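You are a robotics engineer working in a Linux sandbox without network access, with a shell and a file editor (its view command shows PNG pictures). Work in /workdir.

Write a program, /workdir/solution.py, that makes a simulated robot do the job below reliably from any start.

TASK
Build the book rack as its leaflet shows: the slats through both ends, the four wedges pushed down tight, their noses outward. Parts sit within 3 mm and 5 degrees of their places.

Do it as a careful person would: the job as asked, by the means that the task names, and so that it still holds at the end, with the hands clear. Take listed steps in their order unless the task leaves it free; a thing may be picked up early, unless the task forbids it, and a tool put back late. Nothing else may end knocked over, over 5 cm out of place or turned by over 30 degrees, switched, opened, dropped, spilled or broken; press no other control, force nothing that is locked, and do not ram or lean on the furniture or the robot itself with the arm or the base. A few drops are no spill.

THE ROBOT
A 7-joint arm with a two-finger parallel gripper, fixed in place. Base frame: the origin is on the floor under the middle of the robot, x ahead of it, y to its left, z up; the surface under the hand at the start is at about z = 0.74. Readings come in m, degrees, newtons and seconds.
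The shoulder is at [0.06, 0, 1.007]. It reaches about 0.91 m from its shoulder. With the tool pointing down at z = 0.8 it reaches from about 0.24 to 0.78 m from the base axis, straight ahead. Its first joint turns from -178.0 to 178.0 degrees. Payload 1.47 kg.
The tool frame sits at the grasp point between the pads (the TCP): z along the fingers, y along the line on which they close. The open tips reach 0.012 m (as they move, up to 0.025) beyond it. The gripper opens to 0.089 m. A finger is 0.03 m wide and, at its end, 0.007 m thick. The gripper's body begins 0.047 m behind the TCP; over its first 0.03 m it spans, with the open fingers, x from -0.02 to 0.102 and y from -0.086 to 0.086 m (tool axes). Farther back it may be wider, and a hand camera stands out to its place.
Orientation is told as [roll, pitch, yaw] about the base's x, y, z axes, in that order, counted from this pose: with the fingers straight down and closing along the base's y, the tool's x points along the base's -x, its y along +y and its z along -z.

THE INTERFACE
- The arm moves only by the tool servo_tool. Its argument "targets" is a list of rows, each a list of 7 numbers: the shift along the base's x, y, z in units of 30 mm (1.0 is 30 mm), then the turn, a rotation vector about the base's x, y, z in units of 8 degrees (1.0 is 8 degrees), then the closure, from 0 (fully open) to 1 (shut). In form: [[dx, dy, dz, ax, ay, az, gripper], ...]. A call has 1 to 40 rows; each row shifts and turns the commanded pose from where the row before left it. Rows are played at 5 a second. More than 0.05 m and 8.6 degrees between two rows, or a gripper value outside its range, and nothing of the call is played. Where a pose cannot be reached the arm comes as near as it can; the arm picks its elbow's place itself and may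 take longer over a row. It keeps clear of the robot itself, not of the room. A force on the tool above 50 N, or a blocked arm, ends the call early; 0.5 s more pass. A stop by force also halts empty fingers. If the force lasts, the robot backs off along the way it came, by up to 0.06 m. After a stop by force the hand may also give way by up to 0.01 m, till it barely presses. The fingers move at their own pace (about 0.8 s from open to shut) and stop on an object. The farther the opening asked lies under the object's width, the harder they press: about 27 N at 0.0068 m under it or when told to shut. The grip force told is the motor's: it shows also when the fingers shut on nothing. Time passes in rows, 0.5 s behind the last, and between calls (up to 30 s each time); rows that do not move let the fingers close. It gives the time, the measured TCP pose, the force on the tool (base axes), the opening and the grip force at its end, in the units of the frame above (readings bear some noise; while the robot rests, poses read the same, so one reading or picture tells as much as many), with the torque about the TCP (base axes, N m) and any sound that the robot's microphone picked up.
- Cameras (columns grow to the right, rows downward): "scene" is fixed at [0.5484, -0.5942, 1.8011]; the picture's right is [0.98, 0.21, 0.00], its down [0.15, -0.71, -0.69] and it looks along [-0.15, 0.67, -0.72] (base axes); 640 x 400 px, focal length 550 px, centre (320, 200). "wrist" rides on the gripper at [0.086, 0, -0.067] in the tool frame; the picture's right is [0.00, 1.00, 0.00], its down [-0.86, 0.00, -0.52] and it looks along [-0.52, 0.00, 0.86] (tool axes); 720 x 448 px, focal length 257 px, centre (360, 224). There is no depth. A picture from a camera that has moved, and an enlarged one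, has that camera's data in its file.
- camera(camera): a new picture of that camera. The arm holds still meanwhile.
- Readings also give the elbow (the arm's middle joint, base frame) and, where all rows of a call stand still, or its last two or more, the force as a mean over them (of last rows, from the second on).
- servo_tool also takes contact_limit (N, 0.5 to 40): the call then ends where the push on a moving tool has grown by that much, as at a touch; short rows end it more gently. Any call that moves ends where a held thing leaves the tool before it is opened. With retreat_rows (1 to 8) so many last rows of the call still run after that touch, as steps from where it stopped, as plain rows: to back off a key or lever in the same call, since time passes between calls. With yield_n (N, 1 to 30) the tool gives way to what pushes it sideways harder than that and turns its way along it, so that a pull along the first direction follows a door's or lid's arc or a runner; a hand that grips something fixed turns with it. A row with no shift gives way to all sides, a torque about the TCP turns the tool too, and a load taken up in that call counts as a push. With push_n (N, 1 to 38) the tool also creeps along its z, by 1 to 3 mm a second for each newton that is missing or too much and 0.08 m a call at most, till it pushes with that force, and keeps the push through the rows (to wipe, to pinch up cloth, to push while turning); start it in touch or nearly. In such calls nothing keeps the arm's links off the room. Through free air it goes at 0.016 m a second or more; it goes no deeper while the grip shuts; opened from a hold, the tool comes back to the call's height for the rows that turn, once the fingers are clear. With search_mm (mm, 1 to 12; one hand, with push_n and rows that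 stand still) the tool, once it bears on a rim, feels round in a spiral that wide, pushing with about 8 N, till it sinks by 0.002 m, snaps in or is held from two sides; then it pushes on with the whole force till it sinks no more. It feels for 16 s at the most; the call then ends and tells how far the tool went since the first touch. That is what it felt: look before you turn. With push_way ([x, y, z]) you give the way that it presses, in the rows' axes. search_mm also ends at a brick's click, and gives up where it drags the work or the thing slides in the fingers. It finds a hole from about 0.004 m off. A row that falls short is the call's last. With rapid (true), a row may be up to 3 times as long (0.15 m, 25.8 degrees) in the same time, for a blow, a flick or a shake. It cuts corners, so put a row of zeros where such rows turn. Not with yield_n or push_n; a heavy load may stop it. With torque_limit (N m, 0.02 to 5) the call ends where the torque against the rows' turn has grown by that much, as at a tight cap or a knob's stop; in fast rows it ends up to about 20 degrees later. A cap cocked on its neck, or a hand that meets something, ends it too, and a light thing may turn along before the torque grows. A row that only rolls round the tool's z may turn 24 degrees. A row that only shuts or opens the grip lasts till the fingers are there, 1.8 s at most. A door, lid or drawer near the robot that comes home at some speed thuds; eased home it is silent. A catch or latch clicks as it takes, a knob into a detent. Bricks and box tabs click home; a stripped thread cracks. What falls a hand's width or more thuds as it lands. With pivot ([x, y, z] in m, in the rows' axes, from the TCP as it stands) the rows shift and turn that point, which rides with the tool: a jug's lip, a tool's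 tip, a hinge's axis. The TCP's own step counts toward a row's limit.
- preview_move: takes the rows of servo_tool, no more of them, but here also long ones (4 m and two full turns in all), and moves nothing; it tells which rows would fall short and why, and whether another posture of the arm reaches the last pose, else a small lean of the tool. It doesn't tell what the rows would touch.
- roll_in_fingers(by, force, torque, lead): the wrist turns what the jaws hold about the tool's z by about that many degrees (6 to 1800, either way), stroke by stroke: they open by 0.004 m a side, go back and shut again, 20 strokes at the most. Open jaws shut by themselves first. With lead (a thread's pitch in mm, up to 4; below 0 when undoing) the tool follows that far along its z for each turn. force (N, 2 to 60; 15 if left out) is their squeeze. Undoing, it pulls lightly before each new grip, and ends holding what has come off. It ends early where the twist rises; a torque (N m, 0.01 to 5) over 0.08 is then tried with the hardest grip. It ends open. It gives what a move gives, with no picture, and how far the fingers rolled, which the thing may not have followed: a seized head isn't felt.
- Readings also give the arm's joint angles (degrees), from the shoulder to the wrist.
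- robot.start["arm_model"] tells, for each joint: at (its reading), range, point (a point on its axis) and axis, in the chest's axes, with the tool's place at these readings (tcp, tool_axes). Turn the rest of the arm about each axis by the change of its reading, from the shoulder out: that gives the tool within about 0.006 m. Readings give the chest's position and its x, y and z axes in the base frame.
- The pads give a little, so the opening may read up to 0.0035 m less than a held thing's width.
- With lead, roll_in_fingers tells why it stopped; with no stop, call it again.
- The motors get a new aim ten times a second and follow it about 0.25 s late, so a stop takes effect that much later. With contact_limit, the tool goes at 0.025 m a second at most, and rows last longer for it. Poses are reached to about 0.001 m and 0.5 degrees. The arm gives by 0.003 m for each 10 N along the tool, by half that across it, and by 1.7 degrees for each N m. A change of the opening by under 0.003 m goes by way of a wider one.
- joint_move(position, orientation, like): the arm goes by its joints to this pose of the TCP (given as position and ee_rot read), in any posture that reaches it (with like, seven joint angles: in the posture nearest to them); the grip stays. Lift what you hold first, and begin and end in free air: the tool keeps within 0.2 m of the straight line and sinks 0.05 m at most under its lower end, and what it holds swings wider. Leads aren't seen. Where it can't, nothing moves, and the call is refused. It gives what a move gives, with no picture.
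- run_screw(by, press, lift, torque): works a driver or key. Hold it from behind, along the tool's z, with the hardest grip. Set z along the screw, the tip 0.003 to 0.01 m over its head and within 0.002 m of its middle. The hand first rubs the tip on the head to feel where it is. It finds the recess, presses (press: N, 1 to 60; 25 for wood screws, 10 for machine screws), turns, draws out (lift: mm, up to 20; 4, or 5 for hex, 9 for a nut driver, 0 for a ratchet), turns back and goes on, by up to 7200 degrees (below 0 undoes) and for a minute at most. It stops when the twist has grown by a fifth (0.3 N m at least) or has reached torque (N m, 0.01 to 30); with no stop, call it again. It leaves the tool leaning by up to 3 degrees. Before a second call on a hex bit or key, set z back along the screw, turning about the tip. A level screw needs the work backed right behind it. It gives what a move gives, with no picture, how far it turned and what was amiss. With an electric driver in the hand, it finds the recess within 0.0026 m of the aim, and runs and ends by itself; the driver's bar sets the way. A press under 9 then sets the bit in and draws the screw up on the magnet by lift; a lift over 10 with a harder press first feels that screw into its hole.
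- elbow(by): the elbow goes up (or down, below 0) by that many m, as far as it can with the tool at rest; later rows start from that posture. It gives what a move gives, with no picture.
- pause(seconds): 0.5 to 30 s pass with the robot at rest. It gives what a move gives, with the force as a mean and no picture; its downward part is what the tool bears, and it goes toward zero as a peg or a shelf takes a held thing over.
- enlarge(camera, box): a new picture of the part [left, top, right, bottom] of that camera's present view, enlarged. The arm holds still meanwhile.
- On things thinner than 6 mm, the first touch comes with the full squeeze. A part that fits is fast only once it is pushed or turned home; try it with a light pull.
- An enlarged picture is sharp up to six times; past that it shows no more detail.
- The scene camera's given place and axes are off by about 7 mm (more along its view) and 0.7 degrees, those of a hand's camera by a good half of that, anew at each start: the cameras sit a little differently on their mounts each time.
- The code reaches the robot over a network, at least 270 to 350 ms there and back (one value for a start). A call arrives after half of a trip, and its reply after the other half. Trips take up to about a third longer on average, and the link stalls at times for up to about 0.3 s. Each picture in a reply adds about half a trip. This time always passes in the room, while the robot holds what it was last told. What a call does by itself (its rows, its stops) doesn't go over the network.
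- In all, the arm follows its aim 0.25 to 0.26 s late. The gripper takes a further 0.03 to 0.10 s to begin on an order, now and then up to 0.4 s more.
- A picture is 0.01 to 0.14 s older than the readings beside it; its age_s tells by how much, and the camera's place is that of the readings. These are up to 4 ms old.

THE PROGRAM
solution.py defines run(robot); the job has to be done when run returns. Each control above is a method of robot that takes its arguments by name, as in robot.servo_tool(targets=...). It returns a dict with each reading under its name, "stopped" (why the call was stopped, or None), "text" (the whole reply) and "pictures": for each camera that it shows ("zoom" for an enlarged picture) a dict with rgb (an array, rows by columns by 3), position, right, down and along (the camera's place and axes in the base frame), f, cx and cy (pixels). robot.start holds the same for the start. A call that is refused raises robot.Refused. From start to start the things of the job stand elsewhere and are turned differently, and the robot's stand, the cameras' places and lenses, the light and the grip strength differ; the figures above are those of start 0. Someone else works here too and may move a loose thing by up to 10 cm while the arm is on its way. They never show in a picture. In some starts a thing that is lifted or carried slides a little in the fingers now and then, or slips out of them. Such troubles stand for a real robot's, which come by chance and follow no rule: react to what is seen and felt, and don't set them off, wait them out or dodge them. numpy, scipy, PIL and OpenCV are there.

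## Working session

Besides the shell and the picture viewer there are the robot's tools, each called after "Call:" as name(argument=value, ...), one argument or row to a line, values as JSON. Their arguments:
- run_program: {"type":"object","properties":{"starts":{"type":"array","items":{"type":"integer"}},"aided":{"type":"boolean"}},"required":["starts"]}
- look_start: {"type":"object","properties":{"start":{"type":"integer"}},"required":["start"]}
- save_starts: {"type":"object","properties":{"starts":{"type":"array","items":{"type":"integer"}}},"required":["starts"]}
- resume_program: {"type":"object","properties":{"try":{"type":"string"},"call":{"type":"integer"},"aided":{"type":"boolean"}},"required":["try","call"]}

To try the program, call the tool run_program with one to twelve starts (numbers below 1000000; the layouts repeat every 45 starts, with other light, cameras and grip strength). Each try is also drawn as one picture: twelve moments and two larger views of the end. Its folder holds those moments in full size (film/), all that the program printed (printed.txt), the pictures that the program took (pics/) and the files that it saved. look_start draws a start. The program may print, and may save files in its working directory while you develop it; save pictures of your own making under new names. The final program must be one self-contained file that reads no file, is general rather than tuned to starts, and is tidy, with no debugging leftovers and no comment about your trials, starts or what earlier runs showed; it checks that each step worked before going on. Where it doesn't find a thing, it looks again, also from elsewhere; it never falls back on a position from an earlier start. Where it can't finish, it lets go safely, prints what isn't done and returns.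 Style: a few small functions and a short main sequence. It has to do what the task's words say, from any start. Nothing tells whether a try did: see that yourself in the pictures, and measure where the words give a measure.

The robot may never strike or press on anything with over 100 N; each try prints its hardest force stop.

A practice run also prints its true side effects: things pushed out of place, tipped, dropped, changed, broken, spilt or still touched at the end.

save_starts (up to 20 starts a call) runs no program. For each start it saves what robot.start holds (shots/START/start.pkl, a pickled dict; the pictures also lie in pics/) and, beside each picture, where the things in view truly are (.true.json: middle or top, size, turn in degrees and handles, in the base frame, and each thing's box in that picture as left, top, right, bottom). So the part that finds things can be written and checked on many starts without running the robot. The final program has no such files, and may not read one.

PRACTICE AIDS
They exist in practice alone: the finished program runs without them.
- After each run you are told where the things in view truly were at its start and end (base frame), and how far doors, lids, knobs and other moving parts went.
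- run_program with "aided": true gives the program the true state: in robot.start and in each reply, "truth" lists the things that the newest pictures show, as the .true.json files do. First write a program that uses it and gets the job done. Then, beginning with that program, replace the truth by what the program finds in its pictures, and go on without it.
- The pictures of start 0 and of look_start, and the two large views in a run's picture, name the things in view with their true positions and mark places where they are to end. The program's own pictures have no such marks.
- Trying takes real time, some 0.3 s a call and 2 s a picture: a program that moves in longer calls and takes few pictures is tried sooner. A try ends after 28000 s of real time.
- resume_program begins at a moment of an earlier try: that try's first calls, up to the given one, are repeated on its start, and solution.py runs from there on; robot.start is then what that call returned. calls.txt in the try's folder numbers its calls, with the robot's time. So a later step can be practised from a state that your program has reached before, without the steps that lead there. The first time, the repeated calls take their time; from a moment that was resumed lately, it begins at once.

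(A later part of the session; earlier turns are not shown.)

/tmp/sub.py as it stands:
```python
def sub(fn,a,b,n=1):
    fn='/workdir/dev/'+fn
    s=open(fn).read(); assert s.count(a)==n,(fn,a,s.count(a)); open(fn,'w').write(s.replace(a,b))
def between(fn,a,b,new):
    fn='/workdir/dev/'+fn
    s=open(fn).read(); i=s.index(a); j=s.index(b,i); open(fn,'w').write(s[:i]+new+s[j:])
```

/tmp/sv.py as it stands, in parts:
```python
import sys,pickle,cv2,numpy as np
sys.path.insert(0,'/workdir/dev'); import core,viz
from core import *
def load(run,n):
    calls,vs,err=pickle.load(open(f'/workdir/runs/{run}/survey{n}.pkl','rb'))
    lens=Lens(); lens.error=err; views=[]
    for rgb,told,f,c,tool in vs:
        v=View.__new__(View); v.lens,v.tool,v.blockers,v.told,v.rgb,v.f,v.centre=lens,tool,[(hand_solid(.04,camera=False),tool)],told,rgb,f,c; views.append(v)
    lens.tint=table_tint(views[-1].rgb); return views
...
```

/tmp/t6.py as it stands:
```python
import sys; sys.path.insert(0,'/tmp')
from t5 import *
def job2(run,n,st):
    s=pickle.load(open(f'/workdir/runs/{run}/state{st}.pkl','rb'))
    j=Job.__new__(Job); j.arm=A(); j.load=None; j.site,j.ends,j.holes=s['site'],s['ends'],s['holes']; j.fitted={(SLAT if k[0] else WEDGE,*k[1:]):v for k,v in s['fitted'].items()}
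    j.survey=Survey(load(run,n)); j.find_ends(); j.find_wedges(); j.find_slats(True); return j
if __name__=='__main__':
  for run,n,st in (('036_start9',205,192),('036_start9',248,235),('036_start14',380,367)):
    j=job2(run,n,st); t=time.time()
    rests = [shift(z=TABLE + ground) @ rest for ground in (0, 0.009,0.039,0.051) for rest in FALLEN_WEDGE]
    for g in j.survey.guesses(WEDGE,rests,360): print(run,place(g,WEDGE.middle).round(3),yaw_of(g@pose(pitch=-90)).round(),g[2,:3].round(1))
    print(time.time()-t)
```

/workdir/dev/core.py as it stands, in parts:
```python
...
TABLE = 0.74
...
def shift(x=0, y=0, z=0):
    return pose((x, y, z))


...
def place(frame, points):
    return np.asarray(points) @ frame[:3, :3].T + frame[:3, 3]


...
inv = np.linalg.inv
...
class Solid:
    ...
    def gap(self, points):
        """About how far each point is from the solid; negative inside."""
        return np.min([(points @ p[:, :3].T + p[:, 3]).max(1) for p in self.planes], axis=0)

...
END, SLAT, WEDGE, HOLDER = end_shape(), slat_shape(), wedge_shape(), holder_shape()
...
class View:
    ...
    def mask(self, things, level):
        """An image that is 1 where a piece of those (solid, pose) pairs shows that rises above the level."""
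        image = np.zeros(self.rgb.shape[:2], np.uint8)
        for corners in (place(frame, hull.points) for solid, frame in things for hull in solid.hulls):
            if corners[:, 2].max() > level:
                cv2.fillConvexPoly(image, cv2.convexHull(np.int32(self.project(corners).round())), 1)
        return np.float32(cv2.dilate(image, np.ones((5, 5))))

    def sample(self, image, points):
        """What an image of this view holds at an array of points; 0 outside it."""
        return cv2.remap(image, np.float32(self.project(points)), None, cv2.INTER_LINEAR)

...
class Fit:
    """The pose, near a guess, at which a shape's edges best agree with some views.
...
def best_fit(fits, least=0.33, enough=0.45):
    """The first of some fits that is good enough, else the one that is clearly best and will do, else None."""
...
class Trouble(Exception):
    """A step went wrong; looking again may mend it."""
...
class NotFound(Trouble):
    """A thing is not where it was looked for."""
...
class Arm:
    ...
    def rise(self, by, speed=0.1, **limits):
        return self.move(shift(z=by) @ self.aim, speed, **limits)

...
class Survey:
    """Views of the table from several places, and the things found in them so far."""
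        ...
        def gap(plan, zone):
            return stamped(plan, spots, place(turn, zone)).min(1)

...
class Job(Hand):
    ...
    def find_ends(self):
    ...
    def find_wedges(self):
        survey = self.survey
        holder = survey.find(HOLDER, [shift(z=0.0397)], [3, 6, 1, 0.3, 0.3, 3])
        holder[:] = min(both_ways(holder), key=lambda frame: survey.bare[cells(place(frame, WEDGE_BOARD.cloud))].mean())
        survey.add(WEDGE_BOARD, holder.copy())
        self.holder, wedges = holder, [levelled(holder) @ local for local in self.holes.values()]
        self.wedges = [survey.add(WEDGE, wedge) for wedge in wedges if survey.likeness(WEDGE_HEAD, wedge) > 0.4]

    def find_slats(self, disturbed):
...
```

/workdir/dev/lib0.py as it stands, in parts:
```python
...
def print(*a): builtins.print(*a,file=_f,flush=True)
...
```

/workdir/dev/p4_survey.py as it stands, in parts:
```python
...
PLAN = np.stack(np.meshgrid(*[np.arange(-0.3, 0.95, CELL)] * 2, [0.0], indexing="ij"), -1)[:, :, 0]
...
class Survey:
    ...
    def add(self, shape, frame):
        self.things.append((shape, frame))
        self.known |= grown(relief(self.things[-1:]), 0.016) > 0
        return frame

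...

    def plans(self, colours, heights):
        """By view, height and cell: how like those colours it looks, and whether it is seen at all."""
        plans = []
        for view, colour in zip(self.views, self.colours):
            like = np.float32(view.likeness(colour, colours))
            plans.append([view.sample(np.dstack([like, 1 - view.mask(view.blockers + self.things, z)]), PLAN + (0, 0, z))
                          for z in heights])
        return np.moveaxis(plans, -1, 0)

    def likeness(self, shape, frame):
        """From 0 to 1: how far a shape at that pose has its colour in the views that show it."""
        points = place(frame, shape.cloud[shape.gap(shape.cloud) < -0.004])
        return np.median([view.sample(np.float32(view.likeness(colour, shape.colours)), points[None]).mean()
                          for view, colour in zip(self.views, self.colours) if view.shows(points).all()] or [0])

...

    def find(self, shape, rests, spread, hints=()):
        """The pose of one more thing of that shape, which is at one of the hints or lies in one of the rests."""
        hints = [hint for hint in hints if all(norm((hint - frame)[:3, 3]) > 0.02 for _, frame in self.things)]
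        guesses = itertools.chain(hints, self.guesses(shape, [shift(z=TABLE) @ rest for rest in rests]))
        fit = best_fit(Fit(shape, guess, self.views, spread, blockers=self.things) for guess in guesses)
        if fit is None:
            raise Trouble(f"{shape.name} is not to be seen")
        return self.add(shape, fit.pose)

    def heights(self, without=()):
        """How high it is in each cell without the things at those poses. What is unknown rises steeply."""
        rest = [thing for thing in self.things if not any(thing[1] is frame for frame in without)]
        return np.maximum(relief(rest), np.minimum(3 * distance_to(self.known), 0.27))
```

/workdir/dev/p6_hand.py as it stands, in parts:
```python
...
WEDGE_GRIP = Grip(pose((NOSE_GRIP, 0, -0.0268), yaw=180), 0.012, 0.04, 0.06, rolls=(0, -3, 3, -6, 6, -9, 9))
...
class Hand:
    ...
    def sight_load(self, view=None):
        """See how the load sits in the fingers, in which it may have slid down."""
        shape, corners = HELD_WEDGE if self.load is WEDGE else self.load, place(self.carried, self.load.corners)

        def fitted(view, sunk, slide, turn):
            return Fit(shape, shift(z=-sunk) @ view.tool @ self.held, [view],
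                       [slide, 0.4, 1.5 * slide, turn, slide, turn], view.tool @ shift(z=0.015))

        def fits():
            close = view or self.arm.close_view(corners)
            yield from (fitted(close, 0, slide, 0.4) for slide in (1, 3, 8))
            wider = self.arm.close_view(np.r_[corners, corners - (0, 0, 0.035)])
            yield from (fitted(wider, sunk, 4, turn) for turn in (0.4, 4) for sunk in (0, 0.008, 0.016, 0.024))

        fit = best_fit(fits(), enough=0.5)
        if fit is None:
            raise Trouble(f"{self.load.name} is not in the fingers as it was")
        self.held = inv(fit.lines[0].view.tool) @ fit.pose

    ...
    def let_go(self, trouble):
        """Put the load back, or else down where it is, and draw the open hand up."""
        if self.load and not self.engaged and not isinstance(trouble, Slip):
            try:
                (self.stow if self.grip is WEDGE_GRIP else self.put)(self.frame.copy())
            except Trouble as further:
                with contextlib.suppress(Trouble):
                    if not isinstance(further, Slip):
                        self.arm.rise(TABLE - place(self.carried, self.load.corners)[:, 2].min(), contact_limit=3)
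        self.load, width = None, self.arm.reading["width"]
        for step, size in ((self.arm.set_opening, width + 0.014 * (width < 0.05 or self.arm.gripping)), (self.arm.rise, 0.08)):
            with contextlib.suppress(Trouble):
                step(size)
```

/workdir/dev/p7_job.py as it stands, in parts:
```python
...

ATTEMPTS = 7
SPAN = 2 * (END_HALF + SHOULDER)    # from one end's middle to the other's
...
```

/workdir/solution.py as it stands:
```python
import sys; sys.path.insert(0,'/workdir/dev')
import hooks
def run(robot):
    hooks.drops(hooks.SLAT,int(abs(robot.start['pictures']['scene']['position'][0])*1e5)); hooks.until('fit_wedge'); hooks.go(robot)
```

View /tmp/m.png

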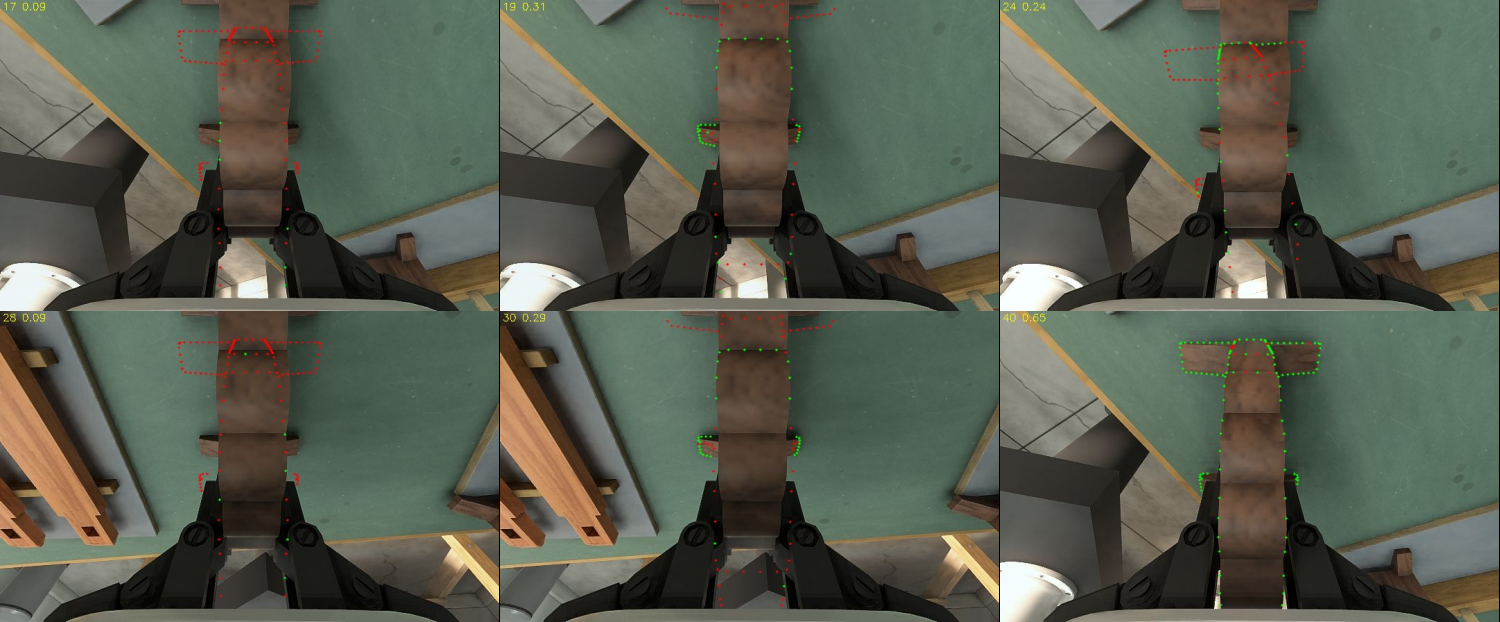

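```bash
cd /workdir/dev; cat > /tmp/e53.py <<'EOF'
import sys; sys.path.insert(0,'/workdir/dev')
from sub import *
f='p6_hand.py'
sub(f,'''raise Trouble(f"{self.load.name} is not in the fingers as it was")''','''raise NotFound(f"{self.load.name} is not in the fingers as it was")''')
between(f,'        if self.load and not self.engaged and not isinstance(trouble, Slip):','        self.load, width = None','''        if self.load and not self.engaged and not isinstance(trouble, (Slip, NotFound) if self.load is END else Slip):
            try:
                (self.stow if self.grip is WEDGE_GRIP else self.put)(self.frame.copy())
            except Trouble as further:
                trouble = further
        if self.load and not self.engaged and not isinstance(trouble, Slip):
            with contextlib.suppress(Trouble):
                self.arm.rise(TABLE - place(self.carried, self.load.corners)[:, 2].min(), contact_limit=3)
''')
f='p4_survey.py'
between(f,'    def plans(self','    def likeness','''    def plans(self, colours, heights):
        """By view, height and cell: how like those colours it looks, and whether it is seen and not yet explained."""
        plans = []
        for view, colour in zip(self.views, self.colours):
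            like = np.float32(view.likeness(colour, colours))
            fresh = 1 - view.mask([thing for thing in self.things if thing[0].colours is colours], 0)
            seen = [fresh * (1 - view.mask(view.blockers + self.things, z)) for z in heights]
            plans.append([view.sample(np.dstack([like, part]), PLAN + (0, 0, z)) for part, z in zip(seen, heights)])
        return np.moveaxis(plans, -1, 0)

''')
between(f,'    def find(self','    def heights','''    def is_new(self, shape, frame):
        """Whether a shape at that pose keeps out of those of its kind that are known."""
        return all((shape.gap(place(inv(other) @ frame, shape.cloud)) < -0.002).mean() < 0.2
                   for kind, other in self.things if kind is shape)

    def find(self, shape, rests, spread, hints=()):
        """The pose of one more thing of that shape, which is at one of the hints or lies in one of the rests."""
        guesses = itertools.chain(hints, self.guesses(shape, [shift(z=TABLE) @ rest for rest in rests]))
        fits = (Fit(shape, guess, self.views, spread, blockers=self.things) for guess in guesses if self.is_new(shape, guess))
        fit = best_fit(fit for fit in fits if self.is_new(shape, fit.pose))
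        if fit is None:
            raise Trouble(f"{shape.name} is not to be seen")
        return self.add(shape, fit.pose)

''')
sub('p7_job.py','ATTEMPTS = 7','ATTEMPTS = 10')
EOF
python3 /tmp/e53.py && python3 build.py && cat /tmp/t5.py /tmp/sv.py /tmp/t8.py | head -60
```

```text
import sys; sys.path.insert(0,'/tmp')
from sv import *
import time
class A:
    def __init__(s): s.lens=Lens(); s.aim=s.tool=tool_pose((.4,.3,1.09),-135); s.reading={'width':.04}
    def __getattr__(s,k): return lambda *a,**kw: print('  arm',k,[np.round(x[:3,3],3) if getattr(x,'shape',0)==(4,4) else x for x in a if getattr(x,'ndim',0)!=2 or x.shape==(4,4)],kw)
def job(run,n):
    j=Job.__new__(Job); j.arm=A(); j.load=None; j.site=None; j.ends=[]; j.fitted={}; j.holes={y: pose((-0.0073, y, 0.035), pitch=-0.7) for y in HOLDER_HOLES}
    j.survey=Survey(load(run,n)); j.find_ends(); j.find_wedges(); return j
if __name__=='__main__':
    print(len(HELD_WEDGE.points),len(WEDGE.points))
    j=job('033_start7',36); j.find_slats(FLAT_SLAT)
    for s in j.slats: print(s[:3,3],j.choose_grip(s,SLAT_GRIP,[]))
    t=time.time(); j.drag(j.slats[0]); print(j.slats[0][:3,3],j.choose_grip(j.slats[0],SLAT_GRIP,[]),time.time()-t)
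import sys,pickle,cv2,numpy as np
sys.path.insert(0,'/workdir/dev'); import core,viz
from core import *
def load(run,n):
    calls,vs,err=pickle.load(open(f'/workdir/runs/{run}/survey{n}.pkl','rb'))
    lens=Lens(); lens.error=err; views=[]
    for rgb,told,f,c,tool in vs:
        v=View.__new__(View); v.lens,v.tool,v.blockers,v.told,v.rgb,v.f,v.centre=lens,tool,[(hand_solid(.04,camera=False),tool)],told,rgb,f,c; views.append(v)
    lens.tint=table_tint(views[-1].rgb); return views
if __name__=='__main__':
    viz.sheet([v.rgb[...,::-1] for v in load(sys.argv[1],sys.argv[2])],2,720,448)
import sys; sys.path.insert(0,'/tmp')
from t6 import *
import glob,re
def study(run,n):
    ns=lambda p:sorted(int(re.findall(r'(\d+)\.pkl',f)[0]) for f in glob.glob(f'/workdir/runs/{run}/{p}*.pkl'))
    sv=max(k for k in ns('survey') if k<n); st=max(k for k in ns('state') if k<sv)
    j=job2(run,sv,st)
    vs,err,tint,centre,things=pickle.load(open(f'/workdir/runs/{run}/study{n}.pkl','rb'))
    lens=Lens(tint); lens.error=err; views=[]
    for rgb,told,f,c,tool in vs:
        v=View.__new__(View); v.lens,v.tool,v.blockers,v.told,v.rgb,v.f,v.centre=lens,tool,[(hand_solid(.04,camera=False),tool)],told,rgb,f,c; views.append(v)
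    return j,views,centre
def wedge_of(j,views,centre):
    th=j.survey.things
    return best_fit([Fit(WEDGE,g,views,[3,3,3,5,5,10],g@pose(WEDGE.middle),th) for g in ways_to_lie(cream_body(views,centre,th))],least=.3,enough=1)
CASES=[('040_start90',522),('040_start91',392),('040_start92',258),('040_start93',282),('040_start96',568),('040_start98',229),('040_start100',260),('040_start101',198)]
if __name__=='__main__':
  ims=[]
  for run,n in CASES:
    j,views,c=study(run,n); f=wedge_of(j,views,c); w=j.survey.add(WEDGE,f.pose)
    out=[]
    for g in (fallen_grip(w,45),fallen_grip(w,0),fallen_grip(w,0,180)):
        t=w@g.tool(pitch=g.variants[0][2]); h=j.survey.heights([w])
        out.append((round(j.choose_grip(w,g,[])[0]),round(float(strain(t))),round(1e3*float(clearance(h,place(t,hand_solid(g.opening).outline(.012)))))))
    print(run,out)
    v=j.survey.views; best=min(v,key=lambda v:norm(v.project(w[:3,3])-(360,200))); p=best.project(w[:3,3]).astype(int)
    im=np.pad(best.rgb,((100,100),(100,100),(0,0)))[p[1]+30:p[1]+170,p[0]:p[0]+200,::-1]; ims.append(cv2.resize(im,None,fx=2,fy=2))
  viz.sheet(ims,4,400,280)
```

```bash
cd /workdir/dev; cat > /tmp/reg.py <<'EOF'
import sys; sys.path.insert(0,'/tmp')
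from t8 import *
from multiprocessing import Pool
def cases(run):
    L=open(f'/workdir/runs/{run}/log.txt').read().split('\n'); out=[]
    sv=sorted(int(re.findall(r'(\d+)\.pkl',f)[0]) for f in glob.glob(f'/workdir/runs/{run}/survey*.pkl'))
    for i,l in enumerate(L):
        m=re.match(r'\s*> look_around (\d+) c(\d+)',l)
        if m and int(m[2])>0:
            for k in range(i+1,i+6):
                if L[k].startswith('   ends'):
                    e,s=L[k].split('slats'); P=lambda t:[np.array(x.split(),float) for x in re.findall(r'\[([^\]]*)\]',t)]
                    out.append((run,min(n for n in sv if n>int(m[2])),int(m[2]),int(m[1]),P(e),P(s),int(s.split()[-1]))); break
    return out
def f(c):
    run,n,st,att,E,S,W=c
    s=pickle.load(open(f'/workdir/runs/{run}/state{st}.pkl','rb'))
    j=Job.__new__(Job); j.arm=A(); j.load=None; j.site,j.ends,j.holes=s['site'],s['ends'],s['holes']; j.fitted={(SLAT if k[0] else WEDGE,*k[1:]):v for k,v in s['fitted'].items()}
    try: j.survey=Survey(load(run,n)); j.find_ends(); j.find_wedges(); j.find_slats(att>0)
    except Trouble as e: return f'{run} {n} {e}'
    d=lambda A,B:max([min(norm(a[:3,3]*1e3-b[:3]) for b in B) for a in A] or [0])
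    if max(d(j.ends,E),d(j.slats,S))>2 or len(j.wedges)!=W: return f'{run} {n} att{att} ends {d(j.ends,E):.0f} slats {[ (x[:3,3]*1e3).round(0).tolist() for x in j.slats]} was {[x[:3].tolist() for x in S]} w {len(j.wedges)}/{W}'
if __name__=='__main__':
    cs=[c for r in sys.argv[1:] for d in sorted(glob.glob('/workdir/runs/'+r)) for c in cases(d.split('/')[-1])]
    print(len(cs))
    for r in Pool(2).imap(f,cs):
        if r: print(r,flush=True)
EOF
time OMP_NUM_THREADS=1 OPENBLAS_NUM_THREADS=1 python3 /tmp/reg.py '055_*'
```

```text
87
055_start137 36 att0 ends 0 slats [[150.0, 487.0, 747.0], [55.0, 638.0, 766.0]] was [[150.1, 487.1, 746.9], [150.4, 487.1, 747.0]] w 4/4
055_start137 65 att0 ends 0 slats [[150.0, 487.0, 747.0], [55.0, 638.0, 767.0]] was [[150.0, 487.0, 746.5], [150.1, 486.8, 746.8]] w 4/4
055_start137 90 att1 ends 0 slats [[196.0, 539.0, 747.0], [55.0, 638.0, 767.0]] was [[195.8, 538.6, 746.8], [195.8, 538.6, 746.8]] w 4/4
055_start142 38 att0 ends 0 slats [[284.0, 449.0, 747.0], [205.0, 593.0, 768.0]] was [[283.6, 449.3, 747.4], [283.6, 449.3, 747.5]] w 4/4
055_start142 68 att0 ends 0 slats [[284.0, 449.0, 747.0], [205.0, 593.0, 767.0]] was [[283.6, 449.2, 747.1], [283.6, 449.3, 747.4]] w 4/4
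055_start142 110 att2 ends 0 slats [[283.0, 449.0, 747.0], [250.0, 429.0, 759.0]] was [[283.5, 449.3, 747.0], [283.5, 449.3, 747.1]] w 4/4
055_start142 131 att3 ends 0 slats [[284.0, 449.0, 747.0], [250.0, 430.0, 759.0]] was [[283.6, 449.3, 747.1], [283.5, 449.2, 747.4]] w 4/4
055_start142 152 att4 ends 0 slats [[283.0, 449.0, 747.0], [251.0, 430.0, 759.0]] was [[283.5, 449.4, 747.0], [283.5, 449.3, 747.1]] w 4/4
055_start142 173 att5 ends 0 slats [[284.0, 449.0, 747.0], [250.0, 430.0, 759.0]] was [[283.5, 449.2, 747.0], [283.5, 449.2, 747.1]] w 4/4
real	8m8.533s
user	12m49.402s
sys	0m5.933s
```

```bash
cd /workdir/dev; cp stub.py ../solution.py; cat stub.py; cp core.py /tmp/core_056.py
```

```text
import sys
sys.path.insert(0,'/workdir/dev')
import hooks
def run(robot): hooks.go(robot)
```

Call:
run_program(
  starts=[147,148,149,150,151,152,153,154,180,182,185,187],
)

```text
start 147: the program ran to its end; ended at 951 s after 457 calls; force stops 0; side effects: none; picture: runs/056_start147/film.png
truly, at the start (base frame, m): rack end middle [0.332, 0.421, 0.802], turned 170.0 degrees; rack end middle [0.454, 0.219, 0.811], turned 129.0 degrees; slat middle [0.104, 0.626, 0.767], turned 24.0 degrees; slat middle [0.091, 0.388, 0.751], turned 134.0 degrees; wedge middle [0.482, 0.067, 0.782], turned -50.0 degrees; wedge middle [0.525, 0.102, 0.782], turned -50.0 degrees; wedge middle [0.567, 0.137, 0.782], turned -50.0 degrees; wedge middle [0.609, 0.172, 0.782], turned -50.0 degrees; wedge board middle [0.516, 0.183, 0.759], turned -50.0 degrees
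truly, at the end (base frame, m): rack end middle [0.232, 0.323, 0.802], turned -156.0 degrees; rack end middle [0.394, 0.395, 0.802], turned -156.0 degrees; slat middle [0.3, 0.389, 0.785], turned 24.0 degrees; slat middle [0.326, 0.329, 0.785], turned 24.0 degrees; wedge middle [0.225, 0.284, 0.793], turned -156.0 degrees; wedge middle [0.199, 0.344, 0.793], turned -156.0 degrees; wedge middle [0.401, 0.433, 0.793], turned 24.0 degrees; wedge middle [0.427, 0.373, 0.793], turned 24.0 degrees; book rack leaflet middle [0.561, 0.641, 0.873], turned -40.0 degrees; wedge board middle [0.516, 0.183, 0.759], turned -50.0 degrees
the first end: an end is not where it was
The rack is built.

start 148: the program ran to its end; ended at 937 s after 424 calls; force stops 0; side effects: none; picture: runs/056_start148/film.png
truly, at the start (base frame, m): rack end middle [0.324, 0.29, 0.802], turned 50.0 degrees; rack end middle [0.551, 0.197, 0.807], turned -147.0 degrees; slat middle [0.241, 0.528, 0.755], turned 143.0 degrees; slat middle [0.37, 0.559, 0.752], turned 134.0 degrees; wedge middle [0.648, 0.018, 0.782], turned -35.0 degrees; wedge middle [0.68, 0.063, 0.782], turned -35.0 degrees; wedge middle [0.712, 0.108, 0.782], turned -35.0 degrees; wedge middle [0.743, 0.153, 0.782], turned -35.0 degrees; slat board middle [0.183, 0.553, 0.75], turned -37.0 degrees; book rack leaflet middle [0.602, 0.685, 0.873], turned -40.0 degrees
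truly, at the end (base frame, m): rack end middle [0.316, 0.325, 0.802], turned 18.0 degrees; rack end middle [0.484, 0.381, 0.802], turned -162.0 degrees; slat middle [0.39, 0.385, 0.785], turned -162.0 degrees; slat middle [0.41, 0.322, 0.785], turned 18.0 degrees; wedge middle [0.306, 0.287, 0.793], turned -162.0 degrees; wedge middle [0.285, 0.35, 0.793], turned -162.0 degrees; wedge middle [0.494, 0.42, 0.793], turned 18.0 degrees; wedge middle [0.515, 0.357, 0.793], turned 18.0 degrees; wedge board middle [0.651, 0.139, 0.759], turned -35.0 degrees; book rack leaflet middle [0.602, 0.685, 0.873], turned -40.0 degrees
The rack is built.

start 149: the program ran to its end; ended at 838 s after 417 calls; force stops 0; side effects: none; picture: runs/056_start149/film.png
truly, at the start (base frame, m): rack end middle [0.299, 0.319, 0.802], turned -46.0 degrees; rack end middle [0.41, 0.223, 0.802], turned 53.0 degrees; slat middle [0.219, 0.488, 0.746], turned -131.0 degrees; slat middle [0.156, 0.555, 0.767], turned 43.0 degrees; wedge middle [0.568, 0.033, 0.782], turned -49.0 degrees; wedge middle [0.61, 0.069, 0.782], turned -49.0 degrees; wedge middle [0.651, 0.105, 0.782], turned -49.0 degrees; wedge middle [0.693, 0.141, 0.782], turned -49.0 degrees; wedge board middle [0.599, 0.149, 0.759], turned -49.0 degrees
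truly, at the end (base frame, m): rack end middle [0.504, 0.385, 0.802], turned -48.0 degrees; rack end middle [0.386, 0.518, 0.802], turned 132.0 degrees; slat middle [0.421, 0.43, 0.785], turned 132.0 degrees; slat middle [0.47, 0.474, 0.785], turned 132.0 degrees; wedge middle [0.543, 0.391, 0.793], turned -48.0 degrees; wedge middle [0.494, 0.348, 0.793], turned -48.0 degrees; wedge board middle [0.598, 0.15, 0.759], turned -49.0 degrees; book rack leaflet middle [0.553, 0.634, 0.873], turned -52.0 degrees
The rack is built.

start 150: the program ran to its end; ended at 974 s after 478 calls; force stops 0; side effects: none; picture: runs/056_start150/film.png
truly, at the start (base frame, m): rack end middle [0.415, 0.313, 0.802], turned -22.0 degrees; rack end middle [0.49, 0.104, 0.811], turned 173.0 degrees; slat middle [0.08, 0.602, 0.767], turned 45.0 degrees; slat middle [0.235, 0.54, 0.753], turned -101.0 degrees; wedge middle [0.568, 0.037, 0.782], turned -37.0 degrees; wedge middle [0.601, 0.081, 0.782], turned -37.0 degrees; wedge middle [0.634, 0.125, 0.782], turned -37.0 degrees; wedge middle [0.668, 0.168, 0.782], turned -37.0 degrees; wedge board middle [0.575, 0.158, 0.759], turned -37.0 degrees
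truly, at the end (base frame, m): rack end middle [0.326, 0.246, 0.802], turned -97.0 degrees; rack end middle [0.347, 0.422, 0.802], turned -97.0 degrees; slat middle [0.304, 0.338, 0.785], turned 83.0 degrees; slat middle [0.369, 0.33, 0.785], turned 83.0 degrees; wedge middle [0.356, 0.221, 0.793], turned -97.0 degrees; wedge middle [0.29, 0.228, 0.793], turned -97.0 degrees; wedge middle [0.317, 0.447, 0.793], turned 83.0 degrees; wedge middle [0.382, 0.44, 0.793], turned 83.0 degrees; book rack leaflet middle [0.591, 0.603, 0.873], turned -43.0 degrees; slat board middle [0.109, 0.572, 0.75], turned -45.0 degrees; wedge board middle [0.573, 0.158, 0.759], turned -37.0 degrees
the second end: an end is not in the fingers as it was
the second end: an end is not where it was
The rack is built.

start 151: the program ran to its end; ended at 887 s after 450 calls; force stops 0; side effects: none; picture: runs/056_start151/film.png
truly, at the start (base frame, m): rack end middle [0.349, 0.523, 0.802], turned 61.0 degrees; rack end middle [0.528, 0.426, 0.802], turned 96.0 degrees; slat middle [0.113, 0.63, 0.767], turned 44.0 degrees; slat middle [0.254, 0.315, 0.746], turned 108.0 degrees; wedge middle [0.579, 0.034, 0.782], turned -49.0 degrees; wedge middle [0.62, 0.07, 0.782], turned -49.0 degrees; wedge middle [0.662, 0.106, 0.782], turned -49.0 degrees; wedge middle [0.703, 0.142, 0.782], turned -49.0 degrees; slat board middle [0.142, 0.6, 0.75], turned -46.0 degrees
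truly, at the end (base frame, m): rack end middle [0.49, 0.394, 0.802], turned 63.0 degrees; rack end middle [0.409, 0.235, 0.802], turned 63.0 degrees; slat middle [0.42, 0.33, 0.785], turned 63.0 degrees; slat middle [0.479, 0.3, 0.785], turned -117.0 degrees; wedge middle [0.428, 0.201, 0.793], turned -117.0 degrees; wedge middle [0.37, 0.232, 0.793], turned -117.0 degrees; wedge middle [0.471, 0.428, 0.793], turned 63.0 degrees; wedge middle [0.529, 0.398, 0.793], turned 63.0 degrees; book rack leaflet middle [0.614, 0.678, 0.873], turned -36.0 degrees; wedge board middle [0.609, 0.15, 0.759], turned -49.0 degrees
the first slat: it slipped out of the fingers
The rack is built.

start 152: the program ran to its end; ended at 920 s after 428 calls; force stops 0; side effects: none; picture: runs/056_start152/film.png
truly, at the start (base frame, m): rack end middle [0.377, 0.424, 0.802], turned 123.0 degrees; rack end middle [0.404, 0.219, 0.811], turned -133.0 degrees; slat middle [0.066, 0.594, 0.767], turned 71.0 degrees; slat middle [0.146, 0.567, 0.767], turned 71.0 degrees; wedge middle [0.443, 0.095, 0.782], turned -51.0 degrees; wedge middle [0.486, 0.13, 0.782], turned -51.0 degrees; wedge middle [0.528, 0.164, 0.782], turned -51.0 degrees; wedge middle [0.571, 0.199, 0.782], turned -51.0 degrees; slat board middle [0.106, 0.58, 0.75], turned -19.0 degrees; wedge board middle [0.478, 0.211, 0.759], turned -51.0 degrees
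truly, at the end (base frame, m): rack end middle [0.261, 0.458, 0.802], turned -179.0 degrees; rack end middle [0.439, 0.461, 0.802], turned -179.0 degrees; slat middle [0.35, 0.492, 0.785], turned 1.0 degrees; slat middle [0.351, 0.426, 0.785], turned 1.0 degrees; wedge middle [0.241, 0.425, 0.793], turned -179.0 degrees; wedge middle [0.239, 0.49, 0.793], turned -179.0 degrees; wedge middle [0.46, 0.494, 0.793], turned 1.0 degrees; wedge middle [0.461, 0.429, 0.793], turned 1.0 degrees; wedge board middle [0.478, 0.213, 0.759], turned -51.0 degrees; book rack leaflet middle [0.448, 0.768, 0.873], turned -51.0 degrees
The rack is built.

start 153: the program ran to its end; ended at 933 s after 456 calls; force stops 0; side effects: none; picture: runs/056_start153/film.png
truly, at the start (base frame, m): rack end middle [0.488, 0.451, 0.802], turned 165.0 degrees; rack end middle [0.594, 0.309, 0.811], turned -5.0 degrees; slat middle [0.204, 0.467, 0.746], turned 34.0 degrees; slat middle [0.118, 0.595, 0.767], turned 48.0 degrees; wedge middle [0.549, 0.097, 0.782], turned -42.0 degrees; wedge middle [0.586, 0.138, 0.782], turned -42.0 degrees; wedge middle [0.622, 0.179, 0.782], turned -42.0 degrees; wedge middle [0.659, 0.22, 0.782], turned -42.0 degrees; wedge board middle [0.565, 0.216, 0.759], turned -42.0 degrees
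truly, at the end (base frame, m): rack end middle [0.337, 0.261, 0.802], turned -105.0 degrees; rack end middle [0.384, 0.433, 0.802], turned 75.0 degrees; slat middle [0.392, 0.339, 0.785], turned 75.0 degrees; slat middle [0.329, 0.356, 0.785], turned 75.0 degrees; wedge middle [0.364, 0.232, 0.793], turned -105.0 degrees; wedge middle [0.299, 0.25, 0.793], turned -105.0 degrees; wedge middle [0.357, 0.462, 0.793], turned 75.0 degrees; wedge middle [0.421, 0.445, 0.793], turned 75.0 degrees; book rack leaflet middle [0.581, 0.654, 0.873], turned -46.0 degrees; wedge board middle [0.565, 0.217, 0.759], turned -42.0 degrees
The rack is built.

start 154: the program ran to its end; ended at 824 s after 404 calls; force stops 0; side effects: none; picture: runs/056_start154/film.png
truly, at the start (base frame, m): rack end middle [0.355, 0.41, 0.802], turned -125.0 degrees; rack end middle [0.452, 0.145, 0.807], turned 158.0 degrees; slat middle [0.15, 0.6, 0.767], turned 45.0 degrees; slat middle [0.28, 0.322, 0.746], turned -38.0 degrees; wedge middle [0.61, 0.036, 0.782], turned -41.0 degrees; wedge middle [0.646, 0.077, 0.782], turned -41.0 degrees; wedge middle [0.682, 0.118, 0.782], turned -41.0 degrees; wedge middle [0.719, 0.16, 0.782], turned -41.0 degrees; slat board middle [0.18, 0.571, 0.75], turned -45.0 degrees
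truly, at the end (base frame, m): rack end middle [0.347, 0.503, 0.802], turned -39.0 degrees; rack end middle [0.485, 0.391, 0.802], turned 141.0 degrees; slat middle [0.437, 0.473, 0.785], turned -39.0 degrees; slat middle [0.395, 0.422, 0.785], turned -39.0 degrees; wedge middle [0.522, 0.403, 0.793], turned -39.0 degrees; wedge middle [0.481, 0.352, 0.793], turned -39.0 degrees; wedge board middle [0.625, 0.157, 0.759], turned -41.0 degrees; book rack leaflet middle [0.602, 0.684, 0.873], turned -47.0 degrees
The rack is built.

start 180: the program ran to its end; ended at 843 s after 419 calls; force stops 0; side effects: none; picture: runs/056_start180/film.png
truly, at the start (base frame, m): rack end middle [0.343, 0.425, 0.802], turned 143.0 degrees; rack end middle [0.633, 0.235, 0.807], turned 41.0 degrees; slat middle [0.137, 0.558, 0.767], turned 55.0 degrees; slat middle [0.205, 0.51, 0.767], turned 55.0 degrees; wedge middle [0.565, 0.005, 0.782], turned -51.0 degrees; wedge middle [0.608, 0.04, 0.782], turned -51.0 degrees; wedge middle [0.651, 0.075, 0.782], turned -51.0 degrees; wedge middle [0.694, 0.109, 0.782], turned -51.0 degrees; book rack leaflet middle [0.53, 0.646, 0.873], turned -50.0 degrees; slat board middle [0.171, 0.534, 0.75], turned -35.0 degrees
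truly, at the end (base frame, m): rack end middle [0.397, 0.209, 0.802], turned 97.0 degrees; rack end middle [0.375, 0.386, 0.802], turned 97.0 degrees; slat middle [0.353, 0.293, 0.785], turned 97.0 degrees; slat middle [0.418, 0.301, 0.785], turned 97.0 degrees; wedge middle [0.432, 0.192, 0.793], turned -83.0 degrees; wedge middle [0.367, 0.184, 0.793], turned -83.0 degrees; wedge middle [0.339, 0.403, 0.793], turned 97.0 degrees; wedge middle [0.405, 0.411, 0.793], turned 97.0 degrees; book rack leaflet middle [0.53, 0.646, 0.873], turned -50.0 degrees; slat board middle [0.171, 0.534, 0.75], turned -35.0 degrees
The rack is built.

start 182: the program ran to its end; ended at 837 s after 409 calls; force stops 0; side effects: none; picture: runs/056_start182/film.png
truly, at the start (base frame, m): rack end middle [0.329, 0.512, 0.802], turned -45.0 degrees; rack end middle [0.434, 0.382, 0.802], turned 39.0 degrees; slat middle [0.055, 0.638, 0.767], turned 45.0 degrees; slat middle [0.15, 0.487, 0.746], turned 49.0 degrees; wedge middle [0.521, 0.027, 0.782], turned -40.0 degrees; wedge middle [0.557, 0.069, 0.782], turned -40.0 degrees; wedge middle [0.592, 0.111, 0.782], turned -40.0 degrees; wedge middle [0.628, 0.153, 0.782], turned -40.0 degrees; slat board middle [0.085, 0.608, 0.75], turned -45.0 degrees; book rack leaflet middle [0.483, 0.751, 0.873], turned -38.0 degrees
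truly, at the end (base frame, m): rack end middle [0.454, 0.366, 0.802], turned 27.0 degrees; rack end middle [0.296, 0.284, 0.802], turned 27.0 degrees; slat middle [0.359, 0.354, 0.785], turned 27.0 degrees; slat middle [0.39, 0.296, 0.785], turned 27.0 degrees; wedge middle [0.292, 0.245, 0.793], turned -153.0 degrees; wedge middle [0.261, 0.304, 0.793], turned -153.0 degrees; wedge middle [0.457, 0.405, 0.793], turned 27.0 degrees; wedge middle [0.488, 0.347, 0.793], turned 27.0 degrees; wedge board middle [0.534, 0.148, 0.759], turned -40.0 degrees; book rack leaflet middle [0.483, 0.751, 0.873], turned -38.0 degrees
The rack is built.

start 185: the program ran to its end; ended at 1256 s after 613 calls; force stops 0; side effects: none; picture: runs/056_start185/film.png
truly, at the start (base frame, m): rack end middle [0.332, 0.45, 0.802], turned -64.0 degrees; rack end middle [0.426, 0.254, 0.802], turned -95.0 degrees; slat middle [0.179, 0.6, 0.767], turned 45.0 degrees; slat middle [0.239, 0.541, 0.767], turned 45.0 degrees; wedge middle [0.64, 0.057, 0.782], turned -50.0 degrees; wedge middle [0.682, 0.092, 0.782], turned -50.0 degrees; wedge middle [0.724, 0.127, 0.782], turned -50.0 degrees; wedge middle [0.766, 0.163, 0.782], turned -50.0 degrees
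truly, at the end (base frame, m): rack end middle [0.398, 0.507, 0.802], turned -35.0 degrees; rack end middle [0.543, 0.405, 0.802], turned -35.0 degrees; slat middle [0.49, 0.483, 0.785], turned -35.0 degrees; slat middle [0.452, 0.429, 0.785], turned -35.0 degrees; wedge middle [0.362, 0.493, 0.793], turned 145.0 degrees; wedge middle [0.399, 0.546, 0.793], turned 145.0 degrees; wedge middle [0.58, 0.419, 0.793], turned -35.0 degrees; wedge middle [0.542, 0.366, 0.793], turned -35.0 degrees; wedge board middle [0.674, 0.174, 0.759], turned -50.0 degrees; book rack leaflet middle [0.659, 0.667, 0.873], turned -50.0 degrees
the fourth wedge: the wedge does not go into its hole
The rack is built.

start 187: the program ran to its end; ended at 1160 s after 575 calls; force stops 0; side effects: none; picture: runs/056_start187/film.png
truly, at the start (base frame, m): rack end middle [0.511, 0.421, 0.802], turned 62.0 degrees; rack end middle [0.502, 0.133, 0.807], turned -114.0 degrees; slat middle [0.205, 0.593, 0.767], turned 44.0 degrees; slat middle [0.283, 0.449, 0.746], turned -136.0 degrees; wedge middle [0.638, -0.028, 0.782], turned -43.0 degrees; wedge middle [0.676, 0.012, 0.782], turned -43.0 degrees; wedge middle [0.713, 0.053, 0.782], turned -43.0 degrees; wedge middle [0.751, 0.093, 0.782], turned -43.0 degrees; slat board middle [0.234, 0.563, 0.75], turned -46.0 degrees; duster middle [0.026, 0.661, 0.758], its own corners [[0.026, 0.749, 0.741], [0.138, 0.693, 0.753], [-0.02, 0.529, 0.741], [-0.079, 0.707, 0.741]], 34% lying open
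truly, at the end (base frame, m): rack end middle [0.277, 0.343, 0.802], turned -159.0 degrees; rack end middle [0.443, 0.406, 0.802], turned -159.0 degrees; slat middle [0.348, 0.405, 0.785], turned 21.0 degrees; slat middle [0.372, 0.343, 0.785], turned 21.0 degrees; wedge middle [0.268, 0.304, 0.793], turned -159.0 degrees; wedge middle [0.245, 0.366, 0.793], turned -159.0 degrees; wedge middle [0.451, 0.444, 0.793], turned 21.0 degrees; wedge middle [0.475, 0.382, 0.793], turned 21.0 degrees; book rack leaflet middle [0.685, 0.588, 0.873], turned -52.0 degrees; slat board middle [0.234, 0.563, 0.75], turned -46.0 degrees; wedge board middle [0.656, 0.091, 0.759], turned -43.0 degrees
the first end: an end is not where it was
the first slat: the slat does not go into its mortise
the first slat: the slat is not home
The rack is built.
```

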